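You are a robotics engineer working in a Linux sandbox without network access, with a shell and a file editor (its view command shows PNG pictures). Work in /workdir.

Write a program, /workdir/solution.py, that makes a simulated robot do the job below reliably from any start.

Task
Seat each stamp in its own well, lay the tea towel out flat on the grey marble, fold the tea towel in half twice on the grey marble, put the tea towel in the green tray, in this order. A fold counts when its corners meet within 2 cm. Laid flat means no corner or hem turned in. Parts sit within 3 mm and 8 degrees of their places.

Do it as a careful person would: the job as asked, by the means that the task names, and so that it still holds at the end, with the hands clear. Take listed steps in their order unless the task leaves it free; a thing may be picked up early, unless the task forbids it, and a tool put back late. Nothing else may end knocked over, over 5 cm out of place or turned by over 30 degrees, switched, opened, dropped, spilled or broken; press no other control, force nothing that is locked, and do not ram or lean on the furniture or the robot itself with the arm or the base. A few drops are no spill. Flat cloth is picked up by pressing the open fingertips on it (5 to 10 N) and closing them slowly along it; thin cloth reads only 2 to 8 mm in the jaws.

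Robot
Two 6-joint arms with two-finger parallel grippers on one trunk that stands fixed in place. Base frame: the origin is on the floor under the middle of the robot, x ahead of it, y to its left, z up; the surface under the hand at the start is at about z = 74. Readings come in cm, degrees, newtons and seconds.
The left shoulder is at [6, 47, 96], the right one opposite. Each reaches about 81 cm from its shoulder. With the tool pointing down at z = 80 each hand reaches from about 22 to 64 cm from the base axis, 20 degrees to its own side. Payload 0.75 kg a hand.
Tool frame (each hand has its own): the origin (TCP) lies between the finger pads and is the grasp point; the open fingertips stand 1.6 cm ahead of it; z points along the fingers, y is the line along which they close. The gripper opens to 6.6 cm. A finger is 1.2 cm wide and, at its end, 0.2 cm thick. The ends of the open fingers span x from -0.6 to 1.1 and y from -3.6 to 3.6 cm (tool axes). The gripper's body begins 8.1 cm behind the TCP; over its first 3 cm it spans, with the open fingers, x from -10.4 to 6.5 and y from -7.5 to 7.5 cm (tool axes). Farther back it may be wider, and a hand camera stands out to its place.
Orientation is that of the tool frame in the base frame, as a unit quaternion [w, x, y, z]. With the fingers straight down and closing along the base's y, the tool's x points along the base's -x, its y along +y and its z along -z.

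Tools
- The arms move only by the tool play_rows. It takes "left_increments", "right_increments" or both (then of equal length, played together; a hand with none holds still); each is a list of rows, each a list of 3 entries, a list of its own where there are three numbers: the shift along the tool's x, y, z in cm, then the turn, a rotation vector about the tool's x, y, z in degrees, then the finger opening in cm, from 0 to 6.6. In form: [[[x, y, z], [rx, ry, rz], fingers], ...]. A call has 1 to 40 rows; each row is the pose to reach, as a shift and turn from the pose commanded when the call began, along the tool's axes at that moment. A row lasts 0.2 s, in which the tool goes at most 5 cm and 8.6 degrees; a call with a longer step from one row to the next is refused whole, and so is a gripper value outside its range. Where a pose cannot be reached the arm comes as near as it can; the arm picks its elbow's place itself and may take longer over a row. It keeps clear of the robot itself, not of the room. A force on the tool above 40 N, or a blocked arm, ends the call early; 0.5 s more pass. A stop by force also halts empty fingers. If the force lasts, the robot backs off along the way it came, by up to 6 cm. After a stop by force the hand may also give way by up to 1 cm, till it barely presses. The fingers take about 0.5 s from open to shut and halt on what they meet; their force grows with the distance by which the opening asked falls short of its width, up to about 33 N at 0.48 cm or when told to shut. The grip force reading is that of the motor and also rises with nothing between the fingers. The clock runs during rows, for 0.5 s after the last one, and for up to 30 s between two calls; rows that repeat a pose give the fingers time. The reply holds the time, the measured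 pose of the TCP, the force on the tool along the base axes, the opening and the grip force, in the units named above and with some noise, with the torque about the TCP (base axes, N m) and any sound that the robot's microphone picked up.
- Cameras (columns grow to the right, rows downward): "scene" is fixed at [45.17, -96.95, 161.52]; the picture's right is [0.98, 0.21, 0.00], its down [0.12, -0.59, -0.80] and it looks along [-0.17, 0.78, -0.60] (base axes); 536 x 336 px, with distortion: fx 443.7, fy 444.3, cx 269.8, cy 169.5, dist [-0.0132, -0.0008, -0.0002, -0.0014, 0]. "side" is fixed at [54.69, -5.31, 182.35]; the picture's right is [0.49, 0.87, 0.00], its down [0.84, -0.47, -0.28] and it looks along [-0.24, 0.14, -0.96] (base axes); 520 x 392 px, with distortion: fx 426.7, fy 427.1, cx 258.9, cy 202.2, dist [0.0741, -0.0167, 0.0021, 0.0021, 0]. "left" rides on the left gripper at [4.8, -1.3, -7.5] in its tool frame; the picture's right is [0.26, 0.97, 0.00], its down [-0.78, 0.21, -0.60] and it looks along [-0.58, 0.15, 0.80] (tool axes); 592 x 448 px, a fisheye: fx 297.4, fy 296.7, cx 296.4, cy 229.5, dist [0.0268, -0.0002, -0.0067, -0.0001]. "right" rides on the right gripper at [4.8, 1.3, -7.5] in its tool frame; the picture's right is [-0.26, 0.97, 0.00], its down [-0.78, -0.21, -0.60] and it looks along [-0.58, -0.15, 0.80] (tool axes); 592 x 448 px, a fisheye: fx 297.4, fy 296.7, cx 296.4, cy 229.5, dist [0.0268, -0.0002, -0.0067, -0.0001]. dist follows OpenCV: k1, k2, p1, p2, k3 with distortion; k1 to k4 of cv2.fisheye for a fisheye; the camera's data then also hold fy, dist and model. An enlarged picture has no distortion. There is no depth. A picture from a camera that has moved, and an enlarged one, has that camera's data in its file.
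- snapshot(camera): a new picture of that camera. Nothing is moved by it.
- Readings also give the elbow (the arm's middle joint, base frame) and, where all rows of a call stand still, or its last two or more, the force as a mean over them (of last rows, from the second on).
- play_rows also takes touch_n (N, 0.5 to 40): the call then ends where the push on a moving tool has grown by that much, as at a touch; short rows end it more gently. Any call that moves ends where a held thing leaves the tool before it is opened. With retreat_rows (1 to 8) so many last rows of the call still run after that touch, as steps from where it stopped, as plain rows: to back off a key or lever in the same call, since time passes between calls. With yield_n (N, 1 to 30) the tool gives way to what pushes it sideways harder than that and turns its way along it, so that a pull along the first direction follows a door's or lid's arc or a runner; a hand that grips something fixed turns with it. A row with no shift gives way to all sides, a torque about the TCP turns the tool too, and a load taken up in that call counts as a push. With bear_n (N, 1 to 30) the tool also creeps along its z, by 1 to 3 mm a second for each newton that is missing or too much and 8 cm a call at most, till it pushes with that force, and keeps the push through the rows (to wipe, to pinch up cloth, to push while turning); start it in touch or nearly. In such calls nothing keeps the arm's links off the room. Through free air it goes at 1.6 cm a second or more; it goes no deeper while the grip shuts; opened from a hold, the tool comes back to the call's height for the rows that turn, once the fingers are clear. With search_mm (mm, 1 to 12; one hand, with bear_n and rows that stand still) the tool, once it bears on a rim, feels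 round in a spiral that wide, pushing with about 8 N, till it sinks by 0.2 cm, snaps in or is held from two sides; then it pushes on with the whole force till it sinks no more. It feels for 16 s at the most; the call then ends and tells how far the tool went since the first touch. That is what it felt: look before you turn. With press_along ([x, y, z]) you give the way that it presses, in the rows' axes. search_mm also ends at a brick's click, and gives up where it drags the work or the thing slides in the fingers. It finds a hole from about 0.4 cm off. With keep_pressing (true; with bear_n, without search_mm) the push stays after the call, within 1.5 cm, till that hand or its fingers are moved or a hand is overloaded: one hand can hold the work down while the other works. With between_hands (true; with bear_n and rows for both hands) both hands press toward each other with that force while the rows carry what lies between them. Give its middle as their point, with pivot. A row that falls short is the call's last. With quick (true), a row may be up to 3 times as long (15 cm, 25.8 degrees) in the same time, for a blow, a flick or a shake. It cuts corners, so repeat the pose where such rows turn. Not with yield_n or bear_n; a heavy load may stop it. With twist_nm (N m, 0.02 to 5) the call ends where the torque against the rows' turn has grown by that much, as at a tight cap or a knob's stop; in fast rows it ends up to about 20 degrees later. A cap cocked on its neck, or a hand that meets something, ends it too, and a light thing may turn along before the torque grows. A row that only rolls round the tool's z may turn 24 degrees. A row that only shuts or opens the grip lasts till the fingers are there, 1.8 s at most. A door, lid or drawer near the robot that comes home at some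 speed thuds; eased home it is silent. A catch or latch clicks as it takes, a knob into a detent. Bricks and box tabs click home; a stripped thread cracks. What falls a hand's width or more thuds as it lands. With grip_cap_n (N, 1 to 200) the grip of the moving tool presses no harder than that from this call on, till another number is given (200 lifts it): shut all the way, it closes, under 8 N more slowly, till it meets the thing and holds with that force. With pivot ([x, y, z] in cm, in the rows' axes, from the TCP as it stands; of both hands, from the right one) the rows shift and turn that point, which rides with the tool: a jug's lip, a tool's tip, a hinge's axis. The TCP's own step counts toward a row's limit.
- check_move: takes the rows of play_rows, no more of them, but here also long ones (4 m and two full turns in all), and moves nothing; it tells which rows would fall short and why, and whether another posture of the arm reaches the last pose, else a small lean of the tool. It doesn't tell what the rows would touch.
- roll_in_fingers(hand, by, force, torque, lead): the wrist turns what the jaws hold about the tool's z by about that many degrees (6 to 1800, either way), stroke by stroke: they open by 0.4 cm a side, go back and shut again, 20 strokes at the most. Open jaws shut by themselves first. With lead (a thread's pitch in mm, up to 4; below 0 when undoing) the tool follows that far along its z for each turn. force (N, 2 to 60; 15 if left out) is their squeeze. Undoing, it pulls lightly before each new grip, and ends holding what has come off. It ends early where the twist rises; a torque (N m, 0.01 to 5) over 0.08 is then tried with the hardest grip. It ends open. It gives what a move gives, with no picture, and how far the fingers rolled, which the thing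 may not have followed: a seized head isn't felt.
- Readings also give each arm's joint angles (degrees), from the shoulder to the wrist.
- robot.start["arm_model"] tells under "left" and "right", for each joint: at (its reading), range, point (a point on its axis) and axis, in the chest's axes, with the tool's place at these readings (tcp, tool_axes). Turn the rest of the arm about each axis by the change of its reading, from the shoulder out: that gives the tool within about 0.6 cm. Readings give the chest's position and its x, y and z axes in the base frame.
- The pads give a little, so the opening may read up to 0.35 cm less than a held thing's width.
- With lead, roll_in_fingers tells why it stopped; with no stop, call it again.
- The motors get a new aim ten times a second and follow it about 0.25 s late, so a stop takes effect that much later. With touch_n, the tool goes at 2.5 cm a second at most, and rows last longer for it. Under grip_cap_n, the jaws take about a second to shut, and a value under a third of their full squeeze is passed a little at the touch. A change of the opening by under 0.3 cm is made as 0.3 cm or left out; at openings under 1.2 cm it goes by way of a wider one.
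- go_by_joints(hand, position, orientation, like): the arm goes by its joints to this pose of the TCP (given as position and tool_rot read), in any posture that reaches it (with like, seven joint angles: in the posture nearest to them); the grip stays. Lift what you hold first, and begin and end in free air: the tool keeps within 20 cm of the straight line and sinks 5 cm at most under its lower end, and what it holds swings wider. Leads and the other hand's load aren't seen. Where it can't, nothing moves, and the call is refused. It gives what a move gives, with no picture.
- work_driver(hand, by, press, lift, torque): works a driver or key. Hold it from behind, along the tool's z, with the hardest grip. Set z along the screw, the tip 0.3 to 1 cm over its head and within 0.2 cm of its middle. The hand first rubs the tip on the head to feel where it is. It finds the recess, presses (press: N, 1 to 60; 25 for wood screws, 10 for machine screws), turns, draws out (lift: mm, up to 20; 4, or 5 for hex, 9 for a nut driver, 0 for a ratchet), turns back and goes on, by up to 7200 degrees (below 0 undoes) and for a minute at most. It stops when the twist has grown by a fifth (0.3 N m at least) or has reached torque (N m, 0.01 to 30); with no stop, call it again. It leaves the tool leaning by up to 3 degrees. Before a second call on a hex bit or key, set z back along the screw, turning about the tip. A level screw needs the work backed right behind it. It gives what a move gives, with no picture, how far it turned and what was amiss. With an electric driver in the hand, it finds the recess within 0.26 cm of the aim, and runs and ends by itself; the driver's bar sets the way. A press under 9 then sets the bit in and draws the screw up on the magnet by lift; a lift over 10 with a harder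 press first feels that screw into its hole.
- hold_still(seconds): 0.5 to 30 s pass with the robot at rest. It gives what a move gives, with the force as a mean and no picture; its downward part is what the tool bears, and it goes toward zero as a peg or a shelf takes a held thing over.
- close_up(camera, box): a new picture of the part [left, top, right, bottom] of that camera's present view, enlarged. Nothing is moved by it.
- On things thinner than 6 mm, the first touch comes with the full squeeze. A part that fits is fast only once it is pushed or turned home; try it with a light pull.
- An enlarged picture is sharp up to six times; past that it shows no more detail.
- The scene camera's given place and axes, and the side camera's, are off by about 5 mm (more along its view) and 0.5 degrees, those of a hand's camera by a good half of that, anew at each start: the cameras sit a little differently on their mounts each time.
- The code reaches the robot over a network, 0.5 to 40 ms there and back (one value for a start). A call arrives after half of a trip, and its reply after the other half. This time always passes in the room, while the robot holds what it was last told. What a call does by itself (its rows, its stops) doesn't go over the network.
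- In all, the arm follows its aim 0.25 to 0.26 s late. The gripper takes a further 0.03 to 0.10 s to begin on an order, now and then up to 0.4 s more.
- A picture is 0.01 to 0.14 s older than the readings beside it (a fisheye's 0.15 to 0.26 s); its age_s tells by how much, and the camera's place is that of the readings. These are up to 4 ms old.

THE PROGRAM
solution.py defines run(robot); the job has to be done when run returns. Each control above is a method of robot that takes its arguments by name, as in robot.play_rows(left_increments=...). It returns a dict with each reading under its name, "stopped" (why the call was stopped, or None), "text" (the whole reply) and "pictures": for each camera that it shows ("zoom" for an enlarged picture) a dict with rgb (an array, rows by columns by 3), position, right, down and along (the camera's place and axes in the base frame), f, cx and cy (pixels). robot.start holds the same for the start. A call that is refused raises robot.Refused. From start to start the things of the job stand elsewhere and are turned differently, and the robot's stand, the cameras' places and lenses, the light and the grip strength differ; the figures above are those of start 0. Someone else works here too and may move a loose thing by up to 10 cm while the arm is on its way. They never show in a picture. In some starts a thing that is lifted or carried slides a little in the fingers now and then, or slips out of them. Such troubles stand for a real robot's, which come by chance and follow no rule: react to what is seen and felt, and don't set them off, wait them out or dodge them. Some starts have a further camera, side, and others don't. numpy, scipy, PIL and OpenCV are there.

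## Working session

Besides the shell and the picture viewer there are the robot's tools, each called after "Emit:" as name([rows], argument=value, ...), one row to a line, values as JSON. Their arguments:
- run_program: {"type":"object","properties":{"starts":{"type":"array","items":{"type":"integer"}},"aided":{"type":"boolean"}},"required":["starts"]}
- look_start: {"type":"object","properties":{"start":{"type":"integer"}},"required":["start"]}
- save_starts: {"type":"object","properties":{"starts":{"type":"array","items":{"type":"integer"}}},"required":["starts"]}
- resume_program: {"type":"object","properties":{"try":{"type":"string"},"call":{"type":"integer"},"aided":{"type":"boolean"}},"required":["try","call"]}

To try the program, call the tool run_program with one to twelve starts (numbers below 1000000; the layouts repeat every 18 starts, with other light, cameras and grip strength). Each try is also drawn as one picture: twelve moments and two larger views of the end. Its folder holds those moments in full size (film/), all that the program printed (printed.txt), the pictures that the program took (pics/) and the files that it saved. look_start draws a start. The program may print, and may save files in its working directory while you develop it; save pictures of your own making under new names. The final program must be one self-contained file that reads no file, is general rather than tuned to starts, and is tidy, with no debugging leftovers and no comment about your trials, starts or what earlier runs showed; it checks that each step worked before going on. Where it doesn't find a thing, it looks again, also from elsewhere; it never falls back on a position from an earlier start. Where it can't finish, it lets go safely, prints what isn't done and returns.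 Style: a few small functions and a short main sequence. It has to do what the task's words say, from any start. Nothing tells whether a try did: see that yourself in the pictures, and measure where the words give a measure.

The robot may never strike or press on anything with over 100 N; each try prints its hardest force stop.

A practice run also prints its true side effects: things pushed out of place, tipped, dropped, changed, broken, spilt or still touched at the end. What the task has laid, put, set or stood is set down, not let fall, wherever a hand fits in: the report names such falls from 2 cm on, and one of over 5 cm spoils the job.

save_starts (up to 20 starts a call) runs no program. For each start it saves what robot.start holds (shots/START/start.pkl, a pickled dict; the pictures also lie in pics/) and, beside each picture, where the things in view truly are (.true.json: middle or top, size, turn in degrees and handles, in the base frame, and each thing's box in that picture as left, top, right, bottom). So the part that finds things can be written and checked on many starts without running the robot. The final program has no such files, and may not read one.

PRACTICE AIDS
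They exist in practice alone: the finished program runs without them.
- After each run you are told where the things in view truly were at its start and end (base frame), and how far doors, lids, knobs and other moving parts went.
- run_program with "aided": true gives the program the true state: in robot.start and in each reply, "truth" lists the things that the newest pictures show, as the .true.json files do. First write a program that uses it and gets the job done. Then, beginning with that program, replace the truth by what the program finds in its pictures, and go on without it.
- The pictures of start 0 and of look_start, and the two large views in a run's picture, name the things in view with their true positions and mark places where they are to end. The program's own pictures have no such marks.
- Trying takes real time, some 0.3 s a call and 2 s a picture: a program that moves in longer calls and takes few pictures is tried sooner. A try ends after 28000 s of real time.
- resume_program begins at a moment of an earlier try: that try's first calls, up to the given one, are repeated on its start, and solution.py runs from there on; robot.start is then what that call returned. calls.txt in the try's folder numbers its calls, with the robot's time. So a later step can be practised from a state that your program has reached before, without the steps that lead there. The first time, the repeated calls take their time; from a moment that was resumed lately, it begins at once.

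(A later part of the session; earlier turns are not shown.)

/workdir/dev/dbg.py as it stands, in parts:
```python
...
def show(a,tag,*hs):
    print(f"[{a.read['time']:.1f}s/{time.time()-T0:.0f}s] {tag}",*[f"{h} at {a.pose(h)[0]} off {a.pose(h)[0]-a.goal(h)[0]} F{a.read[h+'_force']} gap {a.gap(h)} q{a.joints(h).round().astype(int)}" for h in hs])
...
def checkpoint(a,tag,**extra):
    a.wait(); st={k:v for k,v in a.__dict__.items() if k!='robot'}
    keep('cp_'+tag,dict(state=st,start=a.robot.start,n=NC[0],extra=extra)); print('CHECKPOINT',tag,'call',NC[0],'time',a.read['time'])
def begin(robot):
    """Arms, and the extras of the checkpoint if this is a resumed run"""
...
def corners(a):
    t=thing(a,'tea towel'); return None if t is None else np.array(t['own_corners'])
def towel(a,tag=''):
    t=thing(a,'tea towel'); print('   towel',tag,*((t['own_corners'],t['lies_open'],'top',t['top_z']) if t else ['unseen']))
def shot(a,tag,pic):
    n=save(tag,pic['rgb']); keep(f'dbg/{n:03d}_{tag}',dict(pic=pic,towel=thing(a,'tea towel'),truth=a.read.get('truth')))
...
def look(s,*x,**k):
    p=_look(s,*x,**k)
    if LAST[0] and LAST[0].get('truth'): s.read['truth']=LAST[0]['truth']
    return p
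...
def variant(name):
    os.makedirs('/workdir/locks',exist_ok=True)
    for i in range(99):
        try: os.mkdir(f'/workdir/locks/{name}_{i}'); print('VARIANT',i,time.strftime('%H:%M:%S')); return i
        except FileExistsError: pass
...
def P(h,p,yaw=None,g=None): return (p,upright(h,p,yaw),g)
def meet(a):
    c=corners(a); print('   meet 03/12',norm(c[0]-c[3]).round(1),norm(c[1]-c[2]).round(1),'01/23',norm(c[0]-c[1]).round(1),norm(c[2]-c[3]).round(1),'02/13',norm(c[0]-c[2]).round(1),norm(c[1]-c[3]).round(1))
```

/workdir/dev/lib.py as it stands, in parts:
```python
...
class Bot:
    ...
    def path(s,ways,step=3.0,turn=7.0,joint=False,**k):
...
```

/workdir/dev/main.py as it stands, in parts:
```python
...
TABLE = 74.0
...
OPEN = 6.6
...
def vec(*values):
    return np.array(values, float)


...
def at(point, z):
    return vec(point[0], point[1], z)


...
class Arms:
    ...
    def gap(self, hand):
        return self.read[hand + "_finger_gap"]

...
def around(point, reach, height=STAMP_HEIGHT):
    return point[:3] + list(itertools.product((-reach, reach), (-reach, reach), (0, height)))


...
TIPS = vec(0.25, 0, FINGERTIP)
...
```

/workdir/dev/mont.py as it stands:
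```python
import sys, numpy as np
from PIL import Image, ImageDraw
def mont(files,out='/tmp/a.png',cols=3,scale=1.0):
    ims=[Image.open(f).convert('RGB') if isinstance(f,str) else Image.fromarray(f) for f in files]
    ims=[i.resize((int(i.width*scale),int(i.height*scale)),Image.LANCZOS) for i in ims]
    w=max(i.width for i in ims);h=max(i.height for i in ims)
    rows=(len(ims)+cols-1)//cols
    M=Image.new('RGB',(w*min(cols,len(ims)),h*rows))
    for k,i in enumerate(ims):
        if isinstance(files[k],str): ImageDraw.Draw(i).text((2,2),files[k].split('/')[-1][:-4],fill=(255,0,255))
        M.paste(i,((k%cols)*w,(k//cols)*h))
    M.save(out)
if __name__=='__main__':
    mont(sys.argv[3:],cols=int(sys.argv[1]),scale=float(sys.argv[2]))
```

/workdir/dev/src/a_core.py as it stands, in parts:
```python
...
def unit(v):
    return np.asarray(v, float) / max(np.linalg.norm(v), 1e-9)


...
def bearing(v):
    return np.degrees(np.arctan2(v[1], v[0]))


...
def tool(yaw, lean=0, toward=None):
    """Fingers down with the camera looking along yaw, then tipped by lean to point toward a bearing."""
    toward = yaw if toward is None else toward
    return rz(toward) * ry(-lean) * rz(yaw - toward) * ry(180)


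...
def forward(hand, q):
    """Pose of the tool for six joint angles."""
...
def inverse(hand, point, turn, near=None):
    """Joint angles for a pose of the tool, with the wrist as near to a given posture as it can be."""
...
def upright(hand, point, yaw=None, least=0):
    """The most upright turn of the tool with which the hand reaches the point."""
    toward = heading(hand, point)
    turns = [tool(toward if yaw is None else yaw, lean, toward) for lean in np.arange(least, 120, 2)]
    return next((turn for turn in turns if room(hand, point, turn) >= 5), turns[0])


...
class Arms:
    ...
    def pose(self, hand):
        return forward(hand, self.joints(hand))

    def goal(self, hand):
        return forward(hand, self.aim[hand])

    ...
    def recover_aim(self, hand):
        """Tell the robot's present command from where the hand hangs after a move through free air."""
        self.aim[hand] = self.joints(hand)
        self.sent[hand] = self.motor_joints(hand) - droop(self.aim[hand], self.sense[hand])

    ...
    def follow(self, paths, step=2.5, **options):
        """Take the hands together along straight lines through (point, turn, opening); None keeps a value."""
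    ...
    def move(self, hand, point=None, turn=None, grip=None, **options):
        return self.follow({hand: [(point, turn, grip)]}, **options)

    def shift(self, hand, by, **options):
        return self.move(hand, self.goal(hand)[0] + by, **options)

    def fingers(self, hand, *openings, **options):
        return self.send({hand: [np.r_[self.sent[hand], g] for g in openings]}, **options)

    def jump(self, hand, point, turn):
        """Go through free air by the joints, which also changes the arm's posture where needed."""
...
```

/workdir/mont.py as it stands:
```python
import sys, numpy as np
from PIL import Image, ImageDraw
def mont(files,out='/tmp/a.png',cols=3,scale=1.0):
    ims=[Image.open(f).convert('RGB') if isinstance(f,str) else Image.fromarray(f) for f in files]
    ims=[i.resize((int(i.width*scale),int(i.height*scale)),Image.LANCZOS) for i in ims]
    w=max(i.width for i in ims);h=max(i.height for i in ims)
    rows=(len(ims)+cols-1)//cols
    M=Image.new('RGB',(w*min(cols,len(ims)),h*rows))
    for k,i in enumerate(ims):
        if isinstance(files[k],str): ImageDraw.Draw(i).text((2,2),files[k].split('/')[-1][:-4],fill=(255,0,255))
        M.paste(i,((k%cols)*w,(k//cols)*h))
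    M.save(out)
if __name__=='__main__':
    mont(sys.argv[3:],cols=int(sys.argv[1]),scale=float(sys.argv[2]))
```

View /tmp/a.png

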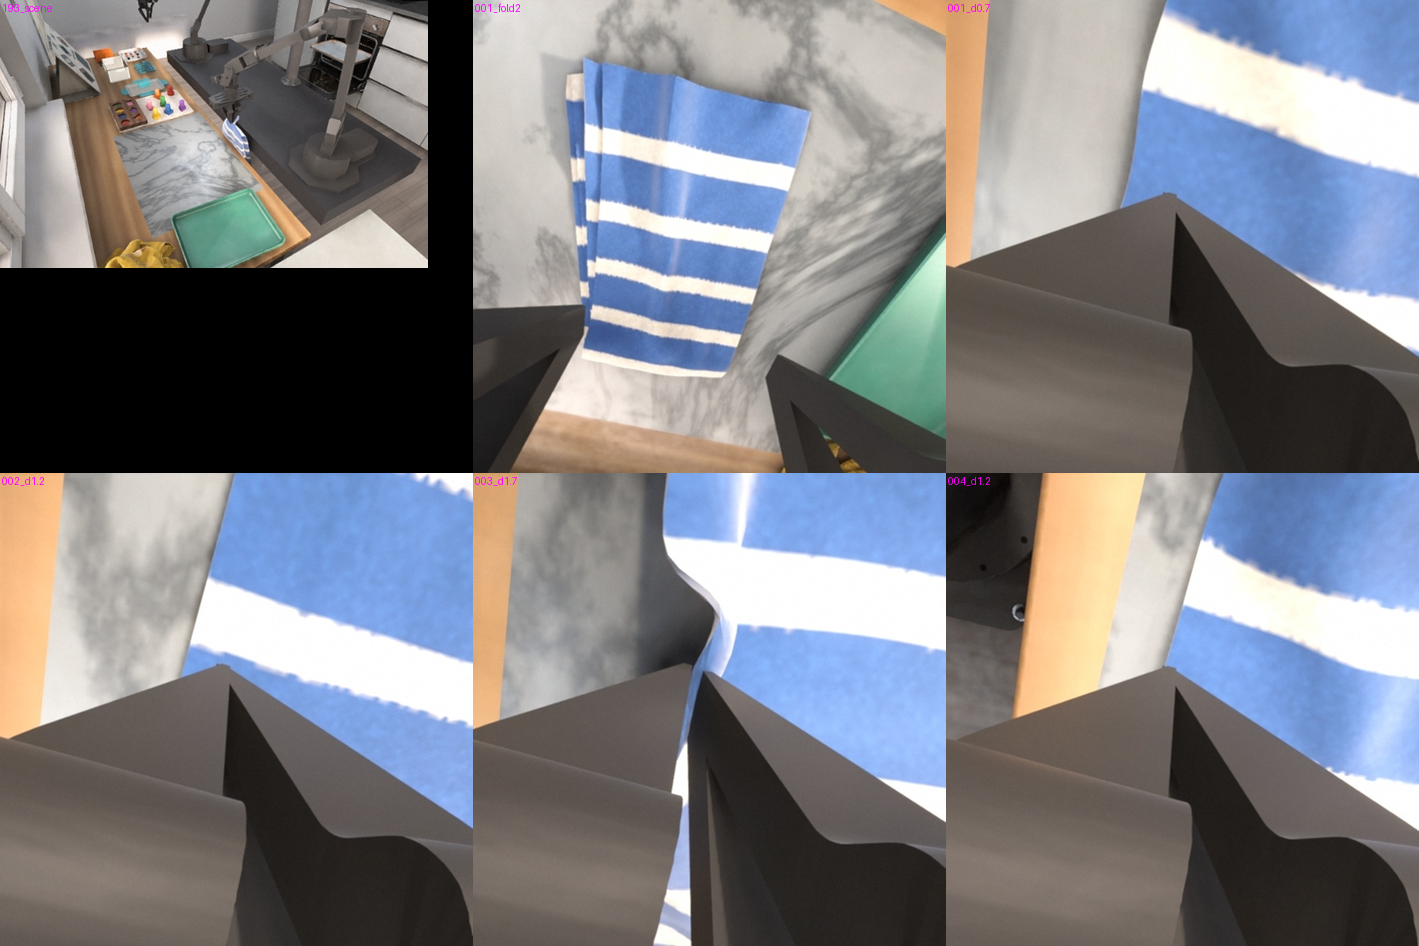

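```bash
cd /workdir; grep -l "robot's body" runs/*/log.txt runs/*/printed.txt runs/*/calls.txt 2>/dev/null; grep -h "robot's body" runs/0[0-3]*/log.txt runs/0[0-3]*/printed.txt | cut -c1-220 | head; tail -34 runs/041_start13/calls.txt | cut -c1-260 | sed -n 8,16p
```

```text
runs/041_start13/log.txt
runs/008_start3/printed.txt
   note: ["left hand out of reach, approached as far as the arm can: row 13 (row 13: the arm would meet the robot's body; short by 1.9 cm and 1.0 degrees)"]
   note: ["left hand out of reach, approached as far as the arm can: row 1 (row 1: the arm would meet the robot's body; short by 2.6 cm and 0.0 degrees)"]
129 207.8 s close_up
130 210.6 s play_rows
131 212.8 s play_rows
132 213.6 s play_rows
133 214.9 s play_rows
134 215.6 s play_rows
135 216.3 s play_rows
136 217.2 s play_rows
137 218.2 s hold_still
```

```bash
cd /workdir; cat > solution.py <<'E'
import sys; sys.path.insert(0,'/workdir/dev')
from dbg import *
def run(robot):
    a,cp=begin(robot); h='left'
    a.jump(h,vec(30,15,85),tool(-90))
    def bad(p,turn,g=3):
        q=inverse(h,p,turn)-a.error[h][:6]; P_,T_=forward(h,q); o,ax=forward(h,a.sent[h])
        r=robot.check_move(left_increments=[[ax.inv().apply(P_-o).tolist(),np.degrees((ax.inv()*T_).as_rotvec()).tolist(),g]])
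        return 'B' if 'body' in r['text'] else '.' if 'short' not in r['text'] else 'r'
    for y in (0,22):
        print('y',y,'x=',list(range(14,32,2)))
        for z in (84,80,78,76,75,74,73,72,70,68):
            print(z,' '.join(bad(vec(x,y,z),tool(-90)) for x in range(14,32,2)))
    print(robot.check_move(left_increments=[[[0,0,1],[0,0,0],3]])['text'])
E
```

```text
(no output)
```

Emit:
resume_program(try="032_start13", call=122)

```text
start 13: the program ran to its end; ended at 202 s after 182 calls; force stops 0; side effects: none; picture: runs/042_start13/film.png
truly, at the start (base frame, cm): round biscuit stamp middle [28.0, -28.7, 77.2], turned -90.0 degrees; square biscuit stamp middle [34.5, -14.3, 77.2], turned -65.0 degrees; six-sided biscuit stamp middle [40.4, -13.6, 77.2], turned 109.0 degrees; oval biscuit stamp middle [34.5, -21.5, 77.2], turned -40.0 degrees; three-sided biscuit stamp middle [35.0, -29.1, 77.2], turned -125.0 degrees; diamond biscuit stamp middle [28.0, -14.3, 77.2], turned -120.0 degrees; oblong biscuit stamp middle [40.7, -21.5, 77.2], turned -80.0 degrees; tea towel middle [41.3, 16.9, 75.7], its own corners [[40.6, 2.8, 74.1], [47.1, 16.2, 74.1], [35.8, 28.5, 74.1], [44.8, 20.7, 77.6]], 21% lying open; grey marble top [41.0, 15.0, 74.0], turned -90.0 degrees; towel tray top [40.9, 48.0, 74.4], turned -95.0 degrees; drying board middle [40.5, -21.5, 74.5], turned -90.0 degrees; green tray middle [40.9, 48.0, 75.1], turned -95.0 degrees; stamp holder middle [50.8, -21.5, 75.8], turned -90.0 degrees; skinning box front clip middle [37.0, -35.1, 74.6], turned to 0.0 degrees (shut 0.0, open 90.0)
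truly, at the end (base frame, cm): round biscuit stamp middle [28.0, -28.7, 77.2], turned -90.0 degrees; square biscuit stamp middle [34.5, -14.3, 77.2], turned -65.0 degrees; six-sided biscuit stamp middle [40.4, -13.6, 77.2], turned 109.0 degrees; oval biscuit stamp middle [34.5, -21.5, 77.2], turned -40.0 degrees; three-sided biscuit stamp middle [35.0, -29.1, 77.2], turned -125.0 degrees; diamond biscuit stamp middle [28.0, -14.3, 77.2], turned -120.0 degrees; oblong biscuit stamp middle [40.7, -21.5, 77.2], turned -80.0 degrees; tea towel middle [40.7, 13.9, 74.2], its own corners [[25.7, 36.1, 74.1], [25.1, -8.3, 74.3], [53.5, -8.5, 75.3], [51.5, 35.1, 74.5]], 90% lying open; grey marble top [41.0, 15.0, 74.0], turned -90.0 degrees; towel tray top [40.9, 48.0, 74.4], turned -95.0 degrees; grid middle [30.5, -64.0, 76.4], turned -90.0 degrees; skinning box back clip middle [37.0, -49.9, 74.6], turned to 0.0 degrees (shut 0.0, open 90.0); skinning box right clip middle [26.7, -42.5, 74.6], turned to 0.0 degrees (shut 0.0, open 90.0); skinning box middle [46.0, -64.0, 77.5], turned -90.0 degrees; skinning box lid middle [37.0, -42.5, 75.7], turned -180.0 degrees; green tray middle [40.9, 48.0, 75.1], turned -95.0 degrees
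truly, parts that move: skinning box front clip turns from 0 (shut) to 90 (open) degrees: 0 at the start, 0 to 0 on the way, 0 at the end; skinning box back clip turns from 0 (shut) to 90 (open) degrees: 0 at the start, 0 to 0 on the way, 0 at the end; skinning box right clip turns from 0 (shut) to 90 (open) degrees: 0 at the start, 0 to 0 on the way, 0 at the end
```

```bash
cd /workdir; cat runs/042_start13/log.txt | cut -c1-170
```

```text
resumed /workdir/runs/032_start13/cp_flat.pkl
y 0 x= [14, 16, 18, 20, 22, 24, 26, 28, 30]
84 B B B B . . . . .
80 B B B B B . . . .
78 B B B B B . . . .
76 B B B B B B . . .
75 B B B B B B . . .
74 B B B B B B . . .
73 B B B B B B . . .
72 B B B B B B . . .
70 B B B B B B . . .
68 B B B B B B . . .
y 22 x= [14, 16, 18, 20, 22, 24, 26, 28, 30]
84 B B B B . . . . .
80 B B B B B . . . .
78 B B B B B . . . .
76 B B B B B B . . .
75 B B B B B B . . .
74 B B B B B B . . .
73 B B B B B B . . .
72 B B B B B B . . .
70 B B B B B B . . .
68 B B B B B B . . .
every row is in reach
```

```bash
cd /workdir
cat >> dev/dbg.py <<'E'
def pinch2(a,h,spot,turn,width,force=6):
    point = at(spot, TABLE + 0.8) - turn.apply(TIPS)
    a.follow({h: [(point + [0, 0, 4], turn, width), (point, None, None)]}, step=1.5)
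    down = turn.inv().apply([0, 0, -1]).tolist()
    a.fingers(h, *[width] * 5, bear_n=force, press_along=down)
    for _ in range(3):
        g=a.gap(h); ok=a.fingers(h, g/2, 0, 0, bear_n=force, press_along=down)
        if ok: break
def TP(h,p,yaw=None,g=None):
    """pose that puts the fingertips at p"""
    R=upright(h,p+[0,0,1.65],yaw); return (p-R.apply(TIPS),R,g)
E
cat > solution.py <<'E'
import sys; sys.path.insert(0,'/workdir/dev')
from dbg import *
def run(robot):
    a,cp=begin(robot); yc=cp['yc']; h='left'; v=variant('e43')
    side,d,H=[(3.5,1.6,15),(6.5,1.6,15)][v]
    c=corners(a)[:,:2]; src=c[3]; dst=(c[1]+c[2])/2; l=unit(src-dst); w=vec(l[1],-l[0]); o=1.2
    spot=src-side*w-(d-o)/2*l; turn=tool(bearing(w)); a.jump(h,at(spot,86),turn)
    pinch2(a,h,spot,turn,d+o); a.shift(h,at(-2*l,2.5)); a.recover_aim(h); show(a,'up',h); towel(a)
    shot(a,'grip',a.look(h,around(a.pose(h)[0]-[0,0,3],4,4)))
    end=dst-side*w+2*l; s0=src-side*w-2*l; yaw=bearing(w)
    a.follow({h:[TP(h,at(s0+(end-s0)*0.35,74+H*0.9),yaw),TP(h,at(s0+(end-s0)*0.55,74+H),yaw)]},step=1.5); towel(a); a.robot.snapshot(camera='scene')
    a.follow({h:[TP(h,at(s0+(end-s0)*0.8,74+H*0.55),yaw),TP(h,at(end,75.3),yaw)]},step=1.2); towel(a); show(a,'down',h)
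    a.follow({h:[(None,None,1.5),(None,None,1.5),(None,None,1.5),TP(h,at(end-2*l,76.3),yaw),TP(h,at(end-3*l,81),yaw)]},step=0.8); towel(a); meet(a)
    a.follow({h:[P(h,vec(35,4,95),-30,OPEN)]}); shot(a,'fold2',a.look(h,around(vec(32,2,74),14,1))); checkpoint(a,'fold2',yc=yc)
E
```

```text
(no output)
```

Emit:
resume_program(try="035_start13", call=142, aided=true)

```text
start 13: the program ran to its end; ended at 270 s after 15 calls; force stops 0; side effects: none; picture: runs/043_start13/film.png
truly, at the start (base frame, cm): round biscuit stamp middle [28.0, -28.7, 77.2], turned -90.0 degrees; square biscuit stamp middle [34.5, -14.3, 77.2], turned -65.0 degrees; six-sided biscuit stamp middle [40.4, -13.6, 77.2], turned 109.0 degrees; oval biscuit stamp middle [34.5, -21.5, 77.2], turned -40.0 degrees; three-sided biscuit stamp middle [35.0, -29.1, 77.2], turned -125.0 degrees; diamond biscuit stamp middle [28.0, -14.3, 77.2], turned -120.0 degrees; oblong biscuit stamp middle [40.7, -21.5, 77.2], turned -80.0 degrees; tea towel middle [41.3, 16.9, 75.7], its own corners [[40.6, 2.8, 74.1], [47.1, 16.2, 74.1], [35.8, 28.5, 74.1], [44.8, 20.7, 77.6]], 21% lying open; grey marble top [41.0, 15.0, 74.0], turned -90.0 degrees; towel tray top [40.9, 48.0, 74.4], turned -95.0 degrees; drying board middle [40.5, -21.5, 74.5], turned -90.0 degrees; green tray middle [40.9, 48.0, 75.1], turned -95.0 degrees; stamp holder middle [50.8, -21.5, 75.8], turned -90.0 degrees; skinning box front clip middle [37.0, -35.1, 74.6], turned to 0.0 degrees (shut 0.0, open 90.0)
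truly, at the end (base frame, cm): round biscuit stamp middle [28.0, -28.7, 77.2], turned -90.0 degrees; square biscuit stamp middle [34.5, -14.3, 77.2], turned -65.0 degrees; six-sided biscuit stamp middle [40.4, -13.6, 77.2], turned 109.0 degrees; oval biscuit stamp middle [34.5, -21.5, 77.2], turned -40.0 degrees; three-sided biscuit stamp middle [35.0, -29.1, 77.2], turned -125.0 degrees; diamond biscuit stamp middle [28.0, -14.3, 77.2], turned -120.0 degrees; oblong biscuit stamp middle [40.7, -21.5, 77.2], turned -80.0 degrees; tea towel middle [34.6, 4.7, 74.5], its own corners [[39.7, -8.1, 74.6], [40.5, -9.8, 74.4], [39.9, -10.2, 74.3], [49.0, 15.6, 74.1]], 37% lying open; grey marble top [41.0, 15.0, 74.0], turned -90.0 degrees; towel tray top [40.9, 48.0, 74.4], turned -95.0 degrees; grid middle [30.5, -64.0, 76.4], turned -90.0 degrees; skinning box back clip middle [37.0, -49.9, 74.6], turned to 0.0 degrees (shut 0.0, open 90.0); skinning box right clip middle [26.7, -42.5, 74.6], turned to 0.0 degrees (shut 0.0, open 90.0); drying board middle [40.5, -21.5, 74.5], turned -90.0 degrees; skinning box lid middle [37.0, -42.5, 75.7], turned -180.0 degrees; skinning box middle [46.0, -64.0, 77.5], turned -90.0 degrees
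truly, parts that move: skinning box front clip turns from 0 (shut) to 90 (open) degrees: 0 at the start, 0 to 0 on the way, 0 at the end; skinning box back clip turns from 0 (shut) to 90 (open) degrees: 0 at the start, 0 to 0 on the way, 0 at the end; skinning box right clip turns from 0 (shut) to 90 (open) degrees: 0 at the start, 0 to 0 on the way, 0 at the end
```

Emit:
resume_program(try="035_start13", call=142, aided=true)

```text
start 13: the program ran to its end; ended at 271 s after 15 calls; force stops 0; side effects: none; picture: runs/044_start13/film.png
truly, at the start (base frame, cm): round biscuit stamp middle [28.0, -28.7, 77.2], turned -90.0 degrees; square biscuit stamp middle [34.5, -14.3, 77.2], turned -65.0 degrees; six-sided biscuit stamp middle [40.4, -13.6, 77.2], turned 109.0 degrees; oval biscuit stamp middle [34.5, -21.5, 77.2], turned -40.0 degrees; three-sided biscuit stamp middle [35.0, -29.1, 77.2], turned -125.0 degrees; diamond biscuit stamp middle [28.0, -14.3, 77.2], turned -120.0 degrees; oblong biscuit stamp middle [40.7, -21.5, 77.2], turned -80.0 degrees; tea towel middle [41.3, 16.9, 75.7], its own corners [[40.6, 2.8, 74.1], [47.1, 16.2, 74.1], [35.8, 28.5, 74.1], [44.8, 20.7, 77.6]], 21% lying open; grey marble top [41.0, 15.0, 74.0], turned -90.0 degrees; towel tray top [40.9, 48.0, 74.4], turned -95.0 degrees; drying board middle [40.5, -21.5, 74.5], turned -90.0 degrees; green tray middle [40.9, 48.0, 75.1], turned -95.0 degrees; stamp holder middle [50.8, -21.5, 75.8], turned -90.0 degrees; skinning box front clip middle [37.0, -35.1, 74.6], turned to 0.0 degrees (shut 0.0, open 90.0)
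truly, at the end (base frame, cm): round biscuit stamp middle [28.0, -28.7, 77.2], turned -90.0 degrees; square biscuit stamp middle [34.5, -14.3, 77.2], turned -65.0 degrees; six-sided biscuit stamp middle [40.4, -13.6, 77.2], turned 109.0 degrees; oval biscuit stamp middle [34.5, -21.5, 77.2], turned -40.0 degrees; three-sided biscuit stamp middle [35.0, -29.1, 77.2], turned -125.0 degrees; diamond biscuit stamp middle [28.0, -14.3, 77.2], turned -120.0 degrees; oblong biscuit stamp middle [40.7, -21.5, 77.2], turned -80.0 degrees; tea towel middle [33.3, 3.8, 74.5], its own corners [[39.5, -7.9, 74.5], [40.6, -9.8, 74.5], [40.0, -10.3, 74.3], [41.5, 14.4, 74.1]], 30% lying open; grey marble top [41.0, 15.0, 74.0], turned -90.0 degrees; towel tray top [40.9, 48.0, 74.4], turned -95.0 degrees; grid middle [30.5, -64.0, 76.4], turned -90.0 degrees; skinning box back clip middle [37.0, -49.9, 74.6], turned to 0.0 degrees (shut 0.0, open 90.0); skinning box right clip middle [26.7, -42.5, 74.6], turned to 0.0 degrees (shut 0.0, open 90.0); drying board middle [40.5, -21.5, 74.5], turned -90.0 degrees; skinning box lid middle [37.0, -42.5, 75.7], turned -180.0 degrees; skinning box middle [46.0, -64.0, 77.5], turned -90.0 degrees
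truly, parts that move: skinning box front clip turns from 0 (shut) to 90 (open) degrees: 0 at the start, 0 to 0 on the way, 0 at the end; skinning box back clip turns from 0 (shut) to 90 (open) degrees: 0 at the start, 0 to 0 on the way, 0 at the end; skinning box right clip turns from 0 (shut) to 90 (open) degrees: 0 at the start, 0 to 0 on the way, 0 at the end
```

```bash
cd /workdir; cat runs/04[34]_start13/log.txt | cut -c1-170; python3 dev/mont.py 3 0.9 runs/043_start13/dbg/*.jpg runs/043_start13/pics/*scene.png runs/044_start13/dbg/*.jpg runs/044_start13/pics/*scene.png
```

```text
resumed /workdir/runs/035_start13/cp_fold1.pkl
VARIANT 0 03:03:03
[253.2s/13s] up left at [36.53 33.09 78.17] off [0. 0. 0.] F[-0.9, 0.8, -8.1] gap 0.16 q[ 25  19 124   0  36  25]
   towel  [[39.7, 33.6, 77.5], [40.7, -7.1, 74.6], [40.1, -7.6, 74.4], [39.7, 36.3, 74.5]] 0.49 top 77.7
   towel  [[39.6, 10.7, 90.0], [40.7, -7.1, 74.6], [40.1, -7.6, 74.4], [44.4, 27.2, 74.1]] 0.39 top 90.3
   towel  [[39.5, -7.2, 76.7], [40.5, -9.8, 74.5], [39.9, -10.2, 74.4], [48.9, 15.6, 74.1]] 0.36 top 77.0
[263.0s/43s] down left at [36.52 -6.49 77.12] off [-0.13  0.01  0.18] F[-9.0, 18.1, 3.8] gap 0.16 q[60 60 48  0 60 61]
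   towel  [[39.7, -8.1, 74.6], [40.5, -9.8, 74.4], [39.9, -10.2, 74.3], [49.0, 15.6, 74.1]] 0.37 top 77.0
   meet 03/12 25.5 0.7 01/23 1.9 27.4 02/13 2.1 26.8
CHECKPOINT fold2 call 157 time 270.2
resumed /workdir/runs/035_start13/cp_fold1.pkl
VARIANT 1 03:04:40
[253.7s/15s] up left at [33.51 33.   78.25] off [0. 0. 0.] F[-0.9, 0.4, -8.7] gap 0.18 q[ 27  16 130   0  33  27]
   towel  [[39.1, 35.0, 76.0], [40.4, -8.3, 74.6], [39.8, -8.7, 74.4], [39.3, 35.8, 74.4]] 0.5 top 77.0
   towel  [[38.9, 9.1, 88.1], [40.4, -8.3, 74.6], [39.8, -8.7, 74.4], [43.8, 21.6, 74.1]] 0.38 top 89.3
   towel  [[39.4, -8.0, 74.5], [40.6, -9.8, 74.5], [40.0, -10.3, 74.3], [41.5, 14.4, 74.1]] 0.3 top 76.9
[263.4s/47s] down left at [33.9  -6.59 76.97] off [0.18 0.04 0.02] F[-9.4, 18.5, 3.7] gap 0.18 q[63 60 47  0 65 64]
   towel  [[39.5, -7.9, 74.5], [40.6, -9.8, 74.5], [40.0, -10.3, 74.3], [41.5, 14.4, 74.1]] 0.3 top 76.9
   meet 03/12 22.4 0.8 01/23 2.2 24.7 02/13 2.5 24.2
CHECKPOINT fold2 call 157 time 270.7
```

View /tmp/a.png

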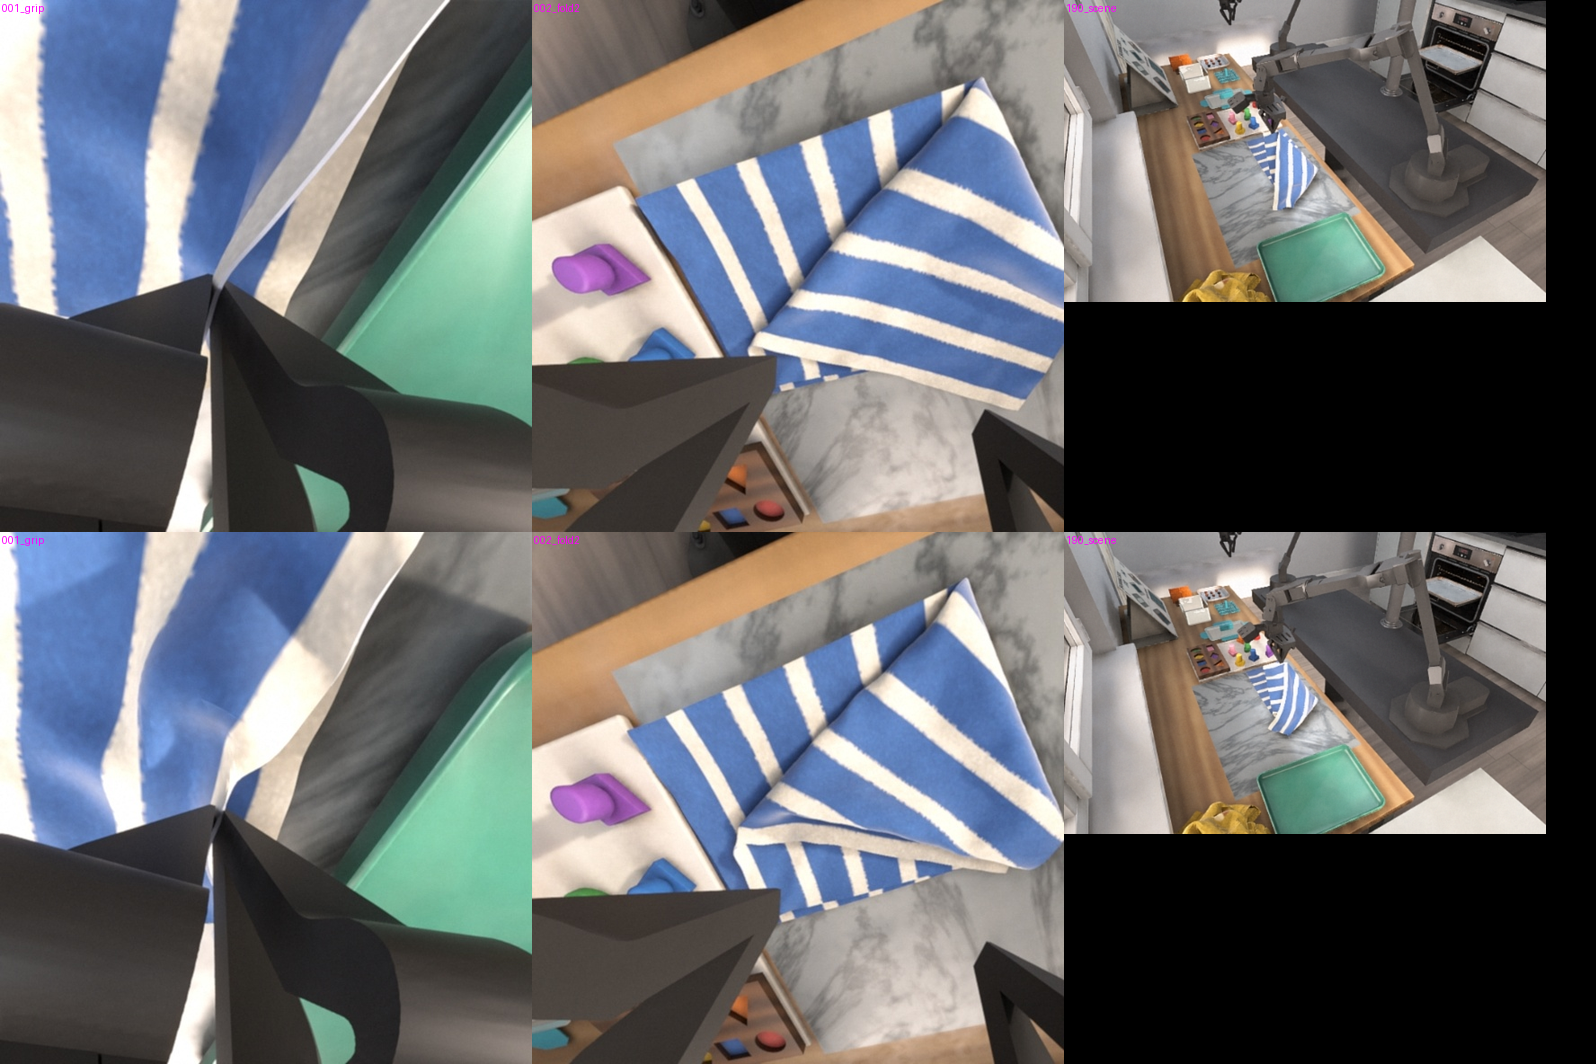

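```bash
cd /workdir
cat > solution.py <<'E'
import sys; sys.path.insert(0,'/workdir/dev')
from dbg import *
def run(robot):
    a,cp=begin(robot); yc=cp['yc']; h='left'
    if cp['tag']=='hang2':
        y=yc+3
        a.follow({h:[P(h,vec(24,y,101),-90),P(h,vec(16,y,100),-90),P(h,vec(16,y,93),-90),P(h,vec(22,y,90),-90)]},step=1.8)
        a.follow({h:[P(h,vec(36,y,80),-90),P(h,vec(48,y,77.4),-90)]},step=1.5); towel(a); meet(a)
        a.follow({h:[(None,None,2.5),(None,None,2.5),(None,None,2.5),(a.goal(h)[0]+[1,0,6],None,None)]},step=1); towel(a); meet(a)
        a.follow({h:[P(h,vec(38,y,95),0,OPEN)]}); shot(a,'fold2',a.look(h,around(vec(37,y,74),14,1))); checkpoint(a,'fold2',yc=yc)
    if cp['tag'] in('hang2','fold2'):
        for z in (75.3,74.9):
            c=corners(a).mean(0); x=c[0]+4.5
            a.follow({h:[TP(h,vec(x,c[1]+11,78),-90,5),TP(h,vec(x,c[1]+11,z),-90),TP(h,vec(x,c[1]-2,z),-90),TP(h,vec(x,c[1]-2,78),-90)]},step=0.9); towel(a,z); meet(a)
        a.follow({h:[P(h,vec(38,18,95),0,OPEN)]}); shot(a,'ironed',a.look(h,around(vec(37,18,74),14,1)))
        return
    for side,lean,d,o in ((3.5,8,1.7,1.0),(8,16,1.7,1.0),(3.5,25,1.7,0.6)):
        c=corners(a)[:,:2]; src=c[3]; dst=(c[1]+c[2])/2; l=unit(src-dst); w=vec(l[1],-l[0])
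        spot=src-side*w-(d-o)/2*l; turn=tool(bearing(w),lean,bearing(-l)); a.follow({h:[(at(spot,84),turn,d+o)]})
        point=at(spot,75.3)-turn.apply(TIPS); down=turn.inv().apply([0,0,-1]).tolist()
        a.move(h,point,step=1.5); a.fingers(h,*[d+o]*5,bear_n=6,press_along=down); show(a,'pressed',h)
        a.fingers(h,(d+o)/2,0,0,bear_n=6,press_along=down)
        a.shift(h,at(-2*l,3)); a.recover_aim(h); show(a,f'lean {lean}',h); towel(a)
        shot(a,f'grip{lean}',a.look(h,around(a.pose(h)[0]-[0,0,3],4,4)))
        a.follow({h:[TP(h,at(spot-l,75.2),bearing(w)),(None,None,2),(None,None,2),TP(h,at(spot+l,79),bearing(w))]},step=1); towel(a)
E
```

```text
(no output)
```

Emit:
resume_program(try="035_start13", call=142, aided=true)

```text
start 13: the program ran to its end; ended at 282 s after 24 calls; force stops 0; side effects: none; picture: runs/045_start13/film.png
truly, at the start (base frame, cm): round biscuit stamp middle [28.0, -28.7, 77.2], turned -90.0 degrees; square biscuit stamp middle [34.5, -14.3, 77.2], turned -65.0 degrees; six-sided biscuit stamp middle [40.4, -13.6, 77.2], turned 109.0 degrees; oval biscuit stamp middle [34.5, -21.5, 77.2], turned -40.0 degrees; three-sided biscuit stamp middle [35.0, -29.1, 77.2], turned -125.0 degrees; diamond biscuit stamp middle [28.0, -14.3, 77.2], turned -120.0 degrees; oblong biscuit stamp middle [40.7, -21.5, 77.2], turned -80.0 degrees; tea towel middle [41.3, 16.9, 75.7], its own corners [[40.6, 2.8, 74.1], [47.1, 16.2, 74.1], [35.8, 28.5, 74.1], [44.8, 20.7, 77.6]], 21% lying open; grey marble top [41.0, 15.0, 74.0], turned -90.0 degrees; towel tray top [40.9, 48.0, 74.4], turned -95.0 degrees; drying board middle [40.5, -21.5, 74.5], turned -90.0 degrees; green tray middle [40.9, 48.0, 75.1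], turned -95.0 degrees; stamp holder middle [50.8, -21.5, 75.8], turned -90.0 degrees; skinning box front clip middle [37.0, -35.1, 74.6], turned to 0.0 degrees (shut 0.0, open 90.0)
truly, at the end (base frame, cm): round biscuit stamp middle [28.0, -28.7, 77.2], turned -90.0 degrees; square biscuit stamp middle [34.5, -14.3, 77.2], turned -65.0 degrees; six-sided biscuit stamp middle [40.4, -13.6, 77.2], turned 109.0 degrees; oval biscuit stamp middle [34.5, -21.5, 77.2], turned -40.0 degrees; three-sided biscuit stamp middle [35.0, -29.1, 77.2], turned -125.0 degrees; diamond biscuit stamp middle [28.0, -14.3, 77.2], turned -120.0 degrees; oblong biscuit stamp middle [40.7, -21.5, 77.2], turned -80.0 degrees; tea towel middle [32.6, 13.8, 74.3], its own corners [[39.2, 35.5, 76.0], [40.6, -7.9, 74.6], [39.9, -8.4, 74.4], [39.6, 35.7, 74.1]], 50% lying open; grey marble top [41.0, 15.0, 74.0], turned -90.0 degrees; towel tray top [40.9, 48.0, 74.4], turned -95.0 degrees; green tray middle [40.9, 48.0, 75.1], turned -95.0 degrees; grid middle [30.5, -64.0, 76.4], turned -90.0 degrees; skinning box back clip middle [37.0, -49.9, 74.6], turned to 0.0 degrees (shut 0.0, open 90.0); yellow t-shirt middle [65.4, 49.7, 77.1], its own corners (two of the hem, then the upper outer ends) [[68.6, 50.8, 74.9], [66.0, 51.5, 74.1], [59.6, 58.3, 74.1], [68.1, 39.7, 74.2]], the middle of its top edge [61.0, 48.0, 74.2], 21% lying open; skinning box right clip middle [26.7, -42.5, 74.6], turned to 0.0 degrees (shut 0.0, open 90.0); skinning box lid middle [37.0, -42.5, 75.7], turned -180.0 degrees
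truly, parts that move: skinning box front clip turns from 0 (shut) to 90 (open) degrees: 0 at the start, 0 to 0 on the way, 0 at the end; skinning box back clip turns from 0 (shut) to 90 (open) degrees: 0 at the start, 0 to 0 on the way, 0 at the end; skinning box right clip turns from 0 (shut) to 90 (open) degrees: 0 at the start, 0 to 0 on the way, 0 at the end
```

Emit:
resume_program(try="040_start13", call=159, aided=true)

```text
start 13: the program ran to its end; ended at 305 s after 6 calls; force stops 0; side effects: none; picture: runs/046_start13/film.png
truly, at the start (base frame, cm): round biscuit stamp middle [28.0, -28.7, 77.2], turned -90.0 degrees; square biscuit stamp middle [34.5, -14.3, 77.2], turned -65.0 degrees; six-sided biscuit stamp middle [40.4, -13.6, 77.2], turned 109.0 degrees; oval biscuit stamp middle [34.5, -21.5, 77.2], turned -40.0 degrees; three-sided biscuit stamp middle [35.0, -29.1, 77.2], turned -125.0 degrees; diamond biscuit stamp middle [28.0, -14.3, 77.2], turned -120.0 degrees; oblong biscuit stamp middle [40.7, -21.5, 77.2], turned -80.0 degrees; tea towel middle [41.3, 16.9, 75.7], its own corners [[40.6, 2.8, 74.1], [47.1, 16.2, 74.1], [35.8, 28.5, 74.1], [44.8, 20.7, 77.6]], 21% lying open; grey marble top [41.0, 15.0, 74.0], turned -90.0 degrees; towel tray top [40.9, 48.0, 74.4], turned -95.0 degrees; drying board middle [40.5, -21.5, 74.5], turned -90.0 degrees; green tray middle [40.9, 48.0, 75.1], turned -95.0 degrees; stamp holder middle [50.8, -21.5, 75.8], turned -90.0 degrees; skinning box front clip middle [37.0, -35.1, 74.6], turned to 0.0 degrees (shut 0.0, open 90.0)
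truly, at the end (base frame, cm): round biscuit stamp middle [28.0, -28.7, 77.2], turned -90.0 degrees; square biscuit stamp middle [34.5, -14.3, 77.2], turned -65.0 degrees; six-sided biscuit stamp middle [40.4, -13.6, 77.2], turned 109.0 degrees; oval biscuit stamp middle [34.5, -21.5, 77.2], turned -40.0 degrees; three-sided biscuit stamp middle [35.0, -29.1, 77.2], turned -125.0 degrees; diamond biscuit stamp middle [28.0, -14.3, 77.2], turned -120.0 degrees; oblong biscuit stamp middle [40.7, -21.5, 77.2], turned -80.0 degrees; tea towel middle [39.2, 17.5, 74.5], its own corners [[30.0, 8.3, 74.1], [29.0, 10.7, 74.8], [29.1, 9.6, 75.2], [29.9, 8.6, 74.3]], 25% lying open; grey marble top [41.0, 15.0, 74.0], turned -90.0 degrees; towel tray top [40.9, 48.0, 74.4], turned -95.0 degrees; grid middle [30.5, -64.0, 76.4], turned -90.0 degrees; skinning box back clip middle [37.0, -49.9, 74.6], turned to 0.0 degrees (shut 0.0, open 90.0); skinning box right clip middle [26.7, -42.5, 74.6], turned to 0.0 degrees (shut 0.0, open 90.0); skinning box lid middle [37.0, -42.5, 75.7], turned -180.0 degrees; skinning box middle [46.0, -64.0, 77.5], turned -90.0 degrees; green tray middle [40.9, 48.0, 75.1], turned -95.0 degrees
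truly, parts that move: skinning box front clip turns from 0 (shut) to 90 (open) degrees: 0 at the start, 0 to 0 on the way, 0 at the end; skinning box back clip turns from 0 (shut) to 90 (open) degrees: 0 at the start, 0 to 0 on the way, 0 at the end; skinning box right clip turns from 0 (shut) to 90 (open) degrees: 0 at the start, 0 to 0 on the way, 0 at the end
```

Emit:
resume_program(try="037_start13", call=151, aided=true)

```text
start 13: the program ran to its end; ended at 306 s after 13 calls; force stops 0; side effects: none; picture: runs/047_start13/film.png
truly, at the start (base frame, cm): round biscuit stamp middle [28.0, -28.7, 77.2], turned -90.0 degrees; square biscuit stamp middle [34.5, -14.3, 77.2], turned -65.0 degrees; six-sided biscuit stamp middle [40.4, -13.6, 77.2], turned 109.0 degrees; oval biscuit stamp middle [34.5, -21.5, 77.2], turned -40.0 degrees; three-sided biscuit stamp middle [35.0, -29.1, 77.2], turned -125.0 degrees; diamond biscuit stamp middle [28.0, -14.3, 77.2], turned -120.0 degrees; oblong biscuit stamp middle [40.7, -21.5, 77.2], turned -80.0 degrees; tea towel middle [41.3, 16.9, 75.7], its own corners [[40.6, 2.8, 74.1], [47.1, 16.2, 74.1], [35.8, 28.5, 74.1], [44.8, 20.7, 77.6]], 21% lying open; grey marble top [41.0, 15.0, 74.0], turned -90.0 degrees; towel tray top [40.9, 48.0, 74.4], turned -95.0 degrees; drying board middle [40.5, -21.5, 74.5], turned -90.0 degrees; green tray middle [40.9, 48.0, 75.1], turned -95.0 degrees; stamp holder middle [50.8, -21.5, 75.8], turned -90.0 degrees; skinning box front clip middle [37.0, -35.1, 74.6], turned to 0.0 degrees (shut 0.0, open 90.0)
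truly, at the end (base frame, cm): round biscuit stamp middle [28.0, -28.7, 77.2], turned -90.0 degrees; square biscuit stamp middle [34.5, -14.3, 77.2], turned -65.0 degrees; six-sided biscuit stamp middle [40.4, -13.6, 77.2], turned 109.0 degrees; oval biscuit stamp middle [34.5, -21.5, 77.2], turned -40.0 degrees; three-sided biscuit stamp middle [35.0, -29.1, 77.2], turned -125.0 degrees; diamond biscuit stamp middle [28.0, -14.3, 77.2], turned -120.0 degrees; oblong biscuit stamp middle [40.7, -21.5, 77.2], turned -80.0 degrees; tea towel middle [40.4, 17.9, 74.5], its own corners [[32.1, 9.4, 74.1], [29.7, 9.9, 74.8], [29.7, 9.5, 74.7], [30.7, 9.6, 74.2]], 26% lying open; grey marble top [41.0, 15.0, 74.0], turned -90.0 degrees; towel tray top [40.9, 48.0, 74.4], turned -95.0 degrees; grid middle [30.5, -64.0, 76.4], turned -90.0 degrees; skinning box back clip middle [37.0, -49.9, 74.6], turned to 0.0 degrees (shut 0.0, open 90.0); skinning box right clip middle [26.7, -42.5, 74.6], turned to 0.0 degrees (shut 0.0, open 90.0); skinning box lid middle [37.0, -42.5, 75.7], turned -180.0 degrees; skinning box middle [46.0, -64.0, 77.5], turned -90.0 degrees; green tray middle [40.9, 48.0, 75.1], turned -95.0 degrees
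truly, parts that move: skinning box front clip turns from 0 (shut) to 90 (open) degrees: 0 at the start, 0 to 0 on the way, 0 at the end; skinning box back clip turns from 0 (shut) to 90 (open) degrees: 0 at the start, 0 to 0 on the way, 0 at the end; skinning box right clip turns from 0 (shut) to 90 (open) degrees: 0 at the start, 0 to 0 on the way, 0 at the end
```

```bash
cd /workdir; cat runs/04[567]_start13/log.txt | cut -c1-150; python3 dev/mont.py 3 0.8 runs/04[567]_start13/dbg/*.jpg
```

```text
resumed /workdir/runs/035_start13/cp_fold1.pkl
[254.0s/8s] pressed left at [36.26 35.17 75.83] off [0. 0. 0.] F[0.5, 0.3, 8.8] gap 2.6 q[ 17  22 129  17  28   3]
[256.4s/15s] lean 8 left at [36.55 33.1  78.6 ] off [0. 0. 0.] F[0.8, 0.2, -8.4] gap 0.18 q[ 20  18 126  14  33  10]
   towel  [[39.6, 33.8, 77.9], [40.6, -7.9, 74.6], [39.9, -8.4, 74.4], [39.5, 35.7, 74.4]] 0.5 top 78.1
   towel  [[39.2, 35.7, 76.0], [40.6, -7.9, 74.6], [39.9, -8.4, 74.4], [39.5, 35.7, 74.1]] 0.5 top 76.3
[264.1s/29s] pressed left at [31.58 35.79 76.47] off [0. 0. 0.] F[-2.7, 0.3, 13.2] gap 2.62 q[ 13  16 140  40  24 -23]
[266.4s/32s] lean 16 left at [31.75 33.96 78.77] off [0. 0. 0.] F[-0.8, 1.3, -8.5] gap 0.0 q[ 17  12 139  33  28 -11]
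   towel  [[39.2, 35.7, 76.0], [40.6, -7.9, 74.6], [39.9, -8.4, 74.4], [39.5, 35.7, 74.1]] 0.5 top 76.3
   towel  [[39.2, 35.7, 76.0], [40.6, -7.9, 74.6], [39.9, -8.4, 74.4], [39.5, 35.7, 74.1]] 0.5 top 76.3
[274.5s/41s] pressed left at [36.65 35.77 76.89] off [0. 0. 0.] F[-9.5, 0.6, 10.1] gap 2.23 q[  5  22 131  49  34 -37]
[277.5s/49s] lean 25 left at [37.19 33.87 78.94] off [0. 0. 0.] F[-0.5, 0.3, -8.1] gap 0.16 q[  9  19 130  46  35 -29]
   towel  [[39.6, 34.0, 77.8], [40.6, -7.9, 74.6], [39.9, -8.4, 74.4], [39.5, 35.7, 74.3]] 0.5 top 77.9
   towel  [[39.2, 35.5, 76.0], [40.6, -7.9, 74.6], [39.9, -8.4, 74.4], [39.6, 35.7, 74.1]] 0.5 top 76.2
resumed /workdir/runs/040_start13/cp_fold2.pkl
   towel 75.3 [[30.0, 8.3, 74.1], [28.9, 10.6, 74.8], [29.1, 9.6, 75.2], [29.9, 8.6, 74.3]] 0.25 top 76.5
   meet 03/12 0.4 1.1 01/23 2.6 1.6 02/13 1.9 2.3
   towel 74.9 [[30.0, 8.3, 74.1], [29.0, 10.7, 74.8], [29.1, 9.6, 75.2], [29.9, 8.6, 74.3]] 0.25 top 76.3
   meet 03/12 0.4 1.2 01/23 2.7 1.6 02/13 1.9 2.3
resumed /workdir/runs/037_start13/cp_hang2.pkl
   towel  [[32.1, 9.4, 74.1], [29.7, 10.0, 74.7], [29.7, 9.5, 74.8], [30.7, 9.6, 74.2]] 0.24 top 78.5
   meet 03/12 1.4 0.5 01/23 2.5 1.2 02/13 2.5 1.2
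   towel  [[32.1, 9.4, 74.1], [29.7, 10.0, 74.7], [29.7, 9.5, 74.8], [30.7, 9.6, 74.2]] 0.26 top 76.2
   meet 03/12 1.4 0.5 01/23 2.5 1.2 02/13 2.5 1.2
CHECKPOINT fold2 call 158 time 284.8
   towel 75.3 [[32.1, 9.4, 74.1], [29.7, 10.0, 74.7], [29.7, 9.5, 74.8], [30.7, 9.6, 74.2]] 0.26 top 76.2
   meet 03/12 1.4 0.5 01/23 2.5 1.2 02/13 2.5 1.2
   towel 74.9 [[32.1, 9.4, 74.1], [29.7, 9.9, 74.8], [29.7, 9.5, 74.7], [30.7, 9.6, 74.2]] 0.26 top 76.2
   meet 03/12 1.4 0.4 01/23 2.5 1.1 02/13 2.5 1.2
```

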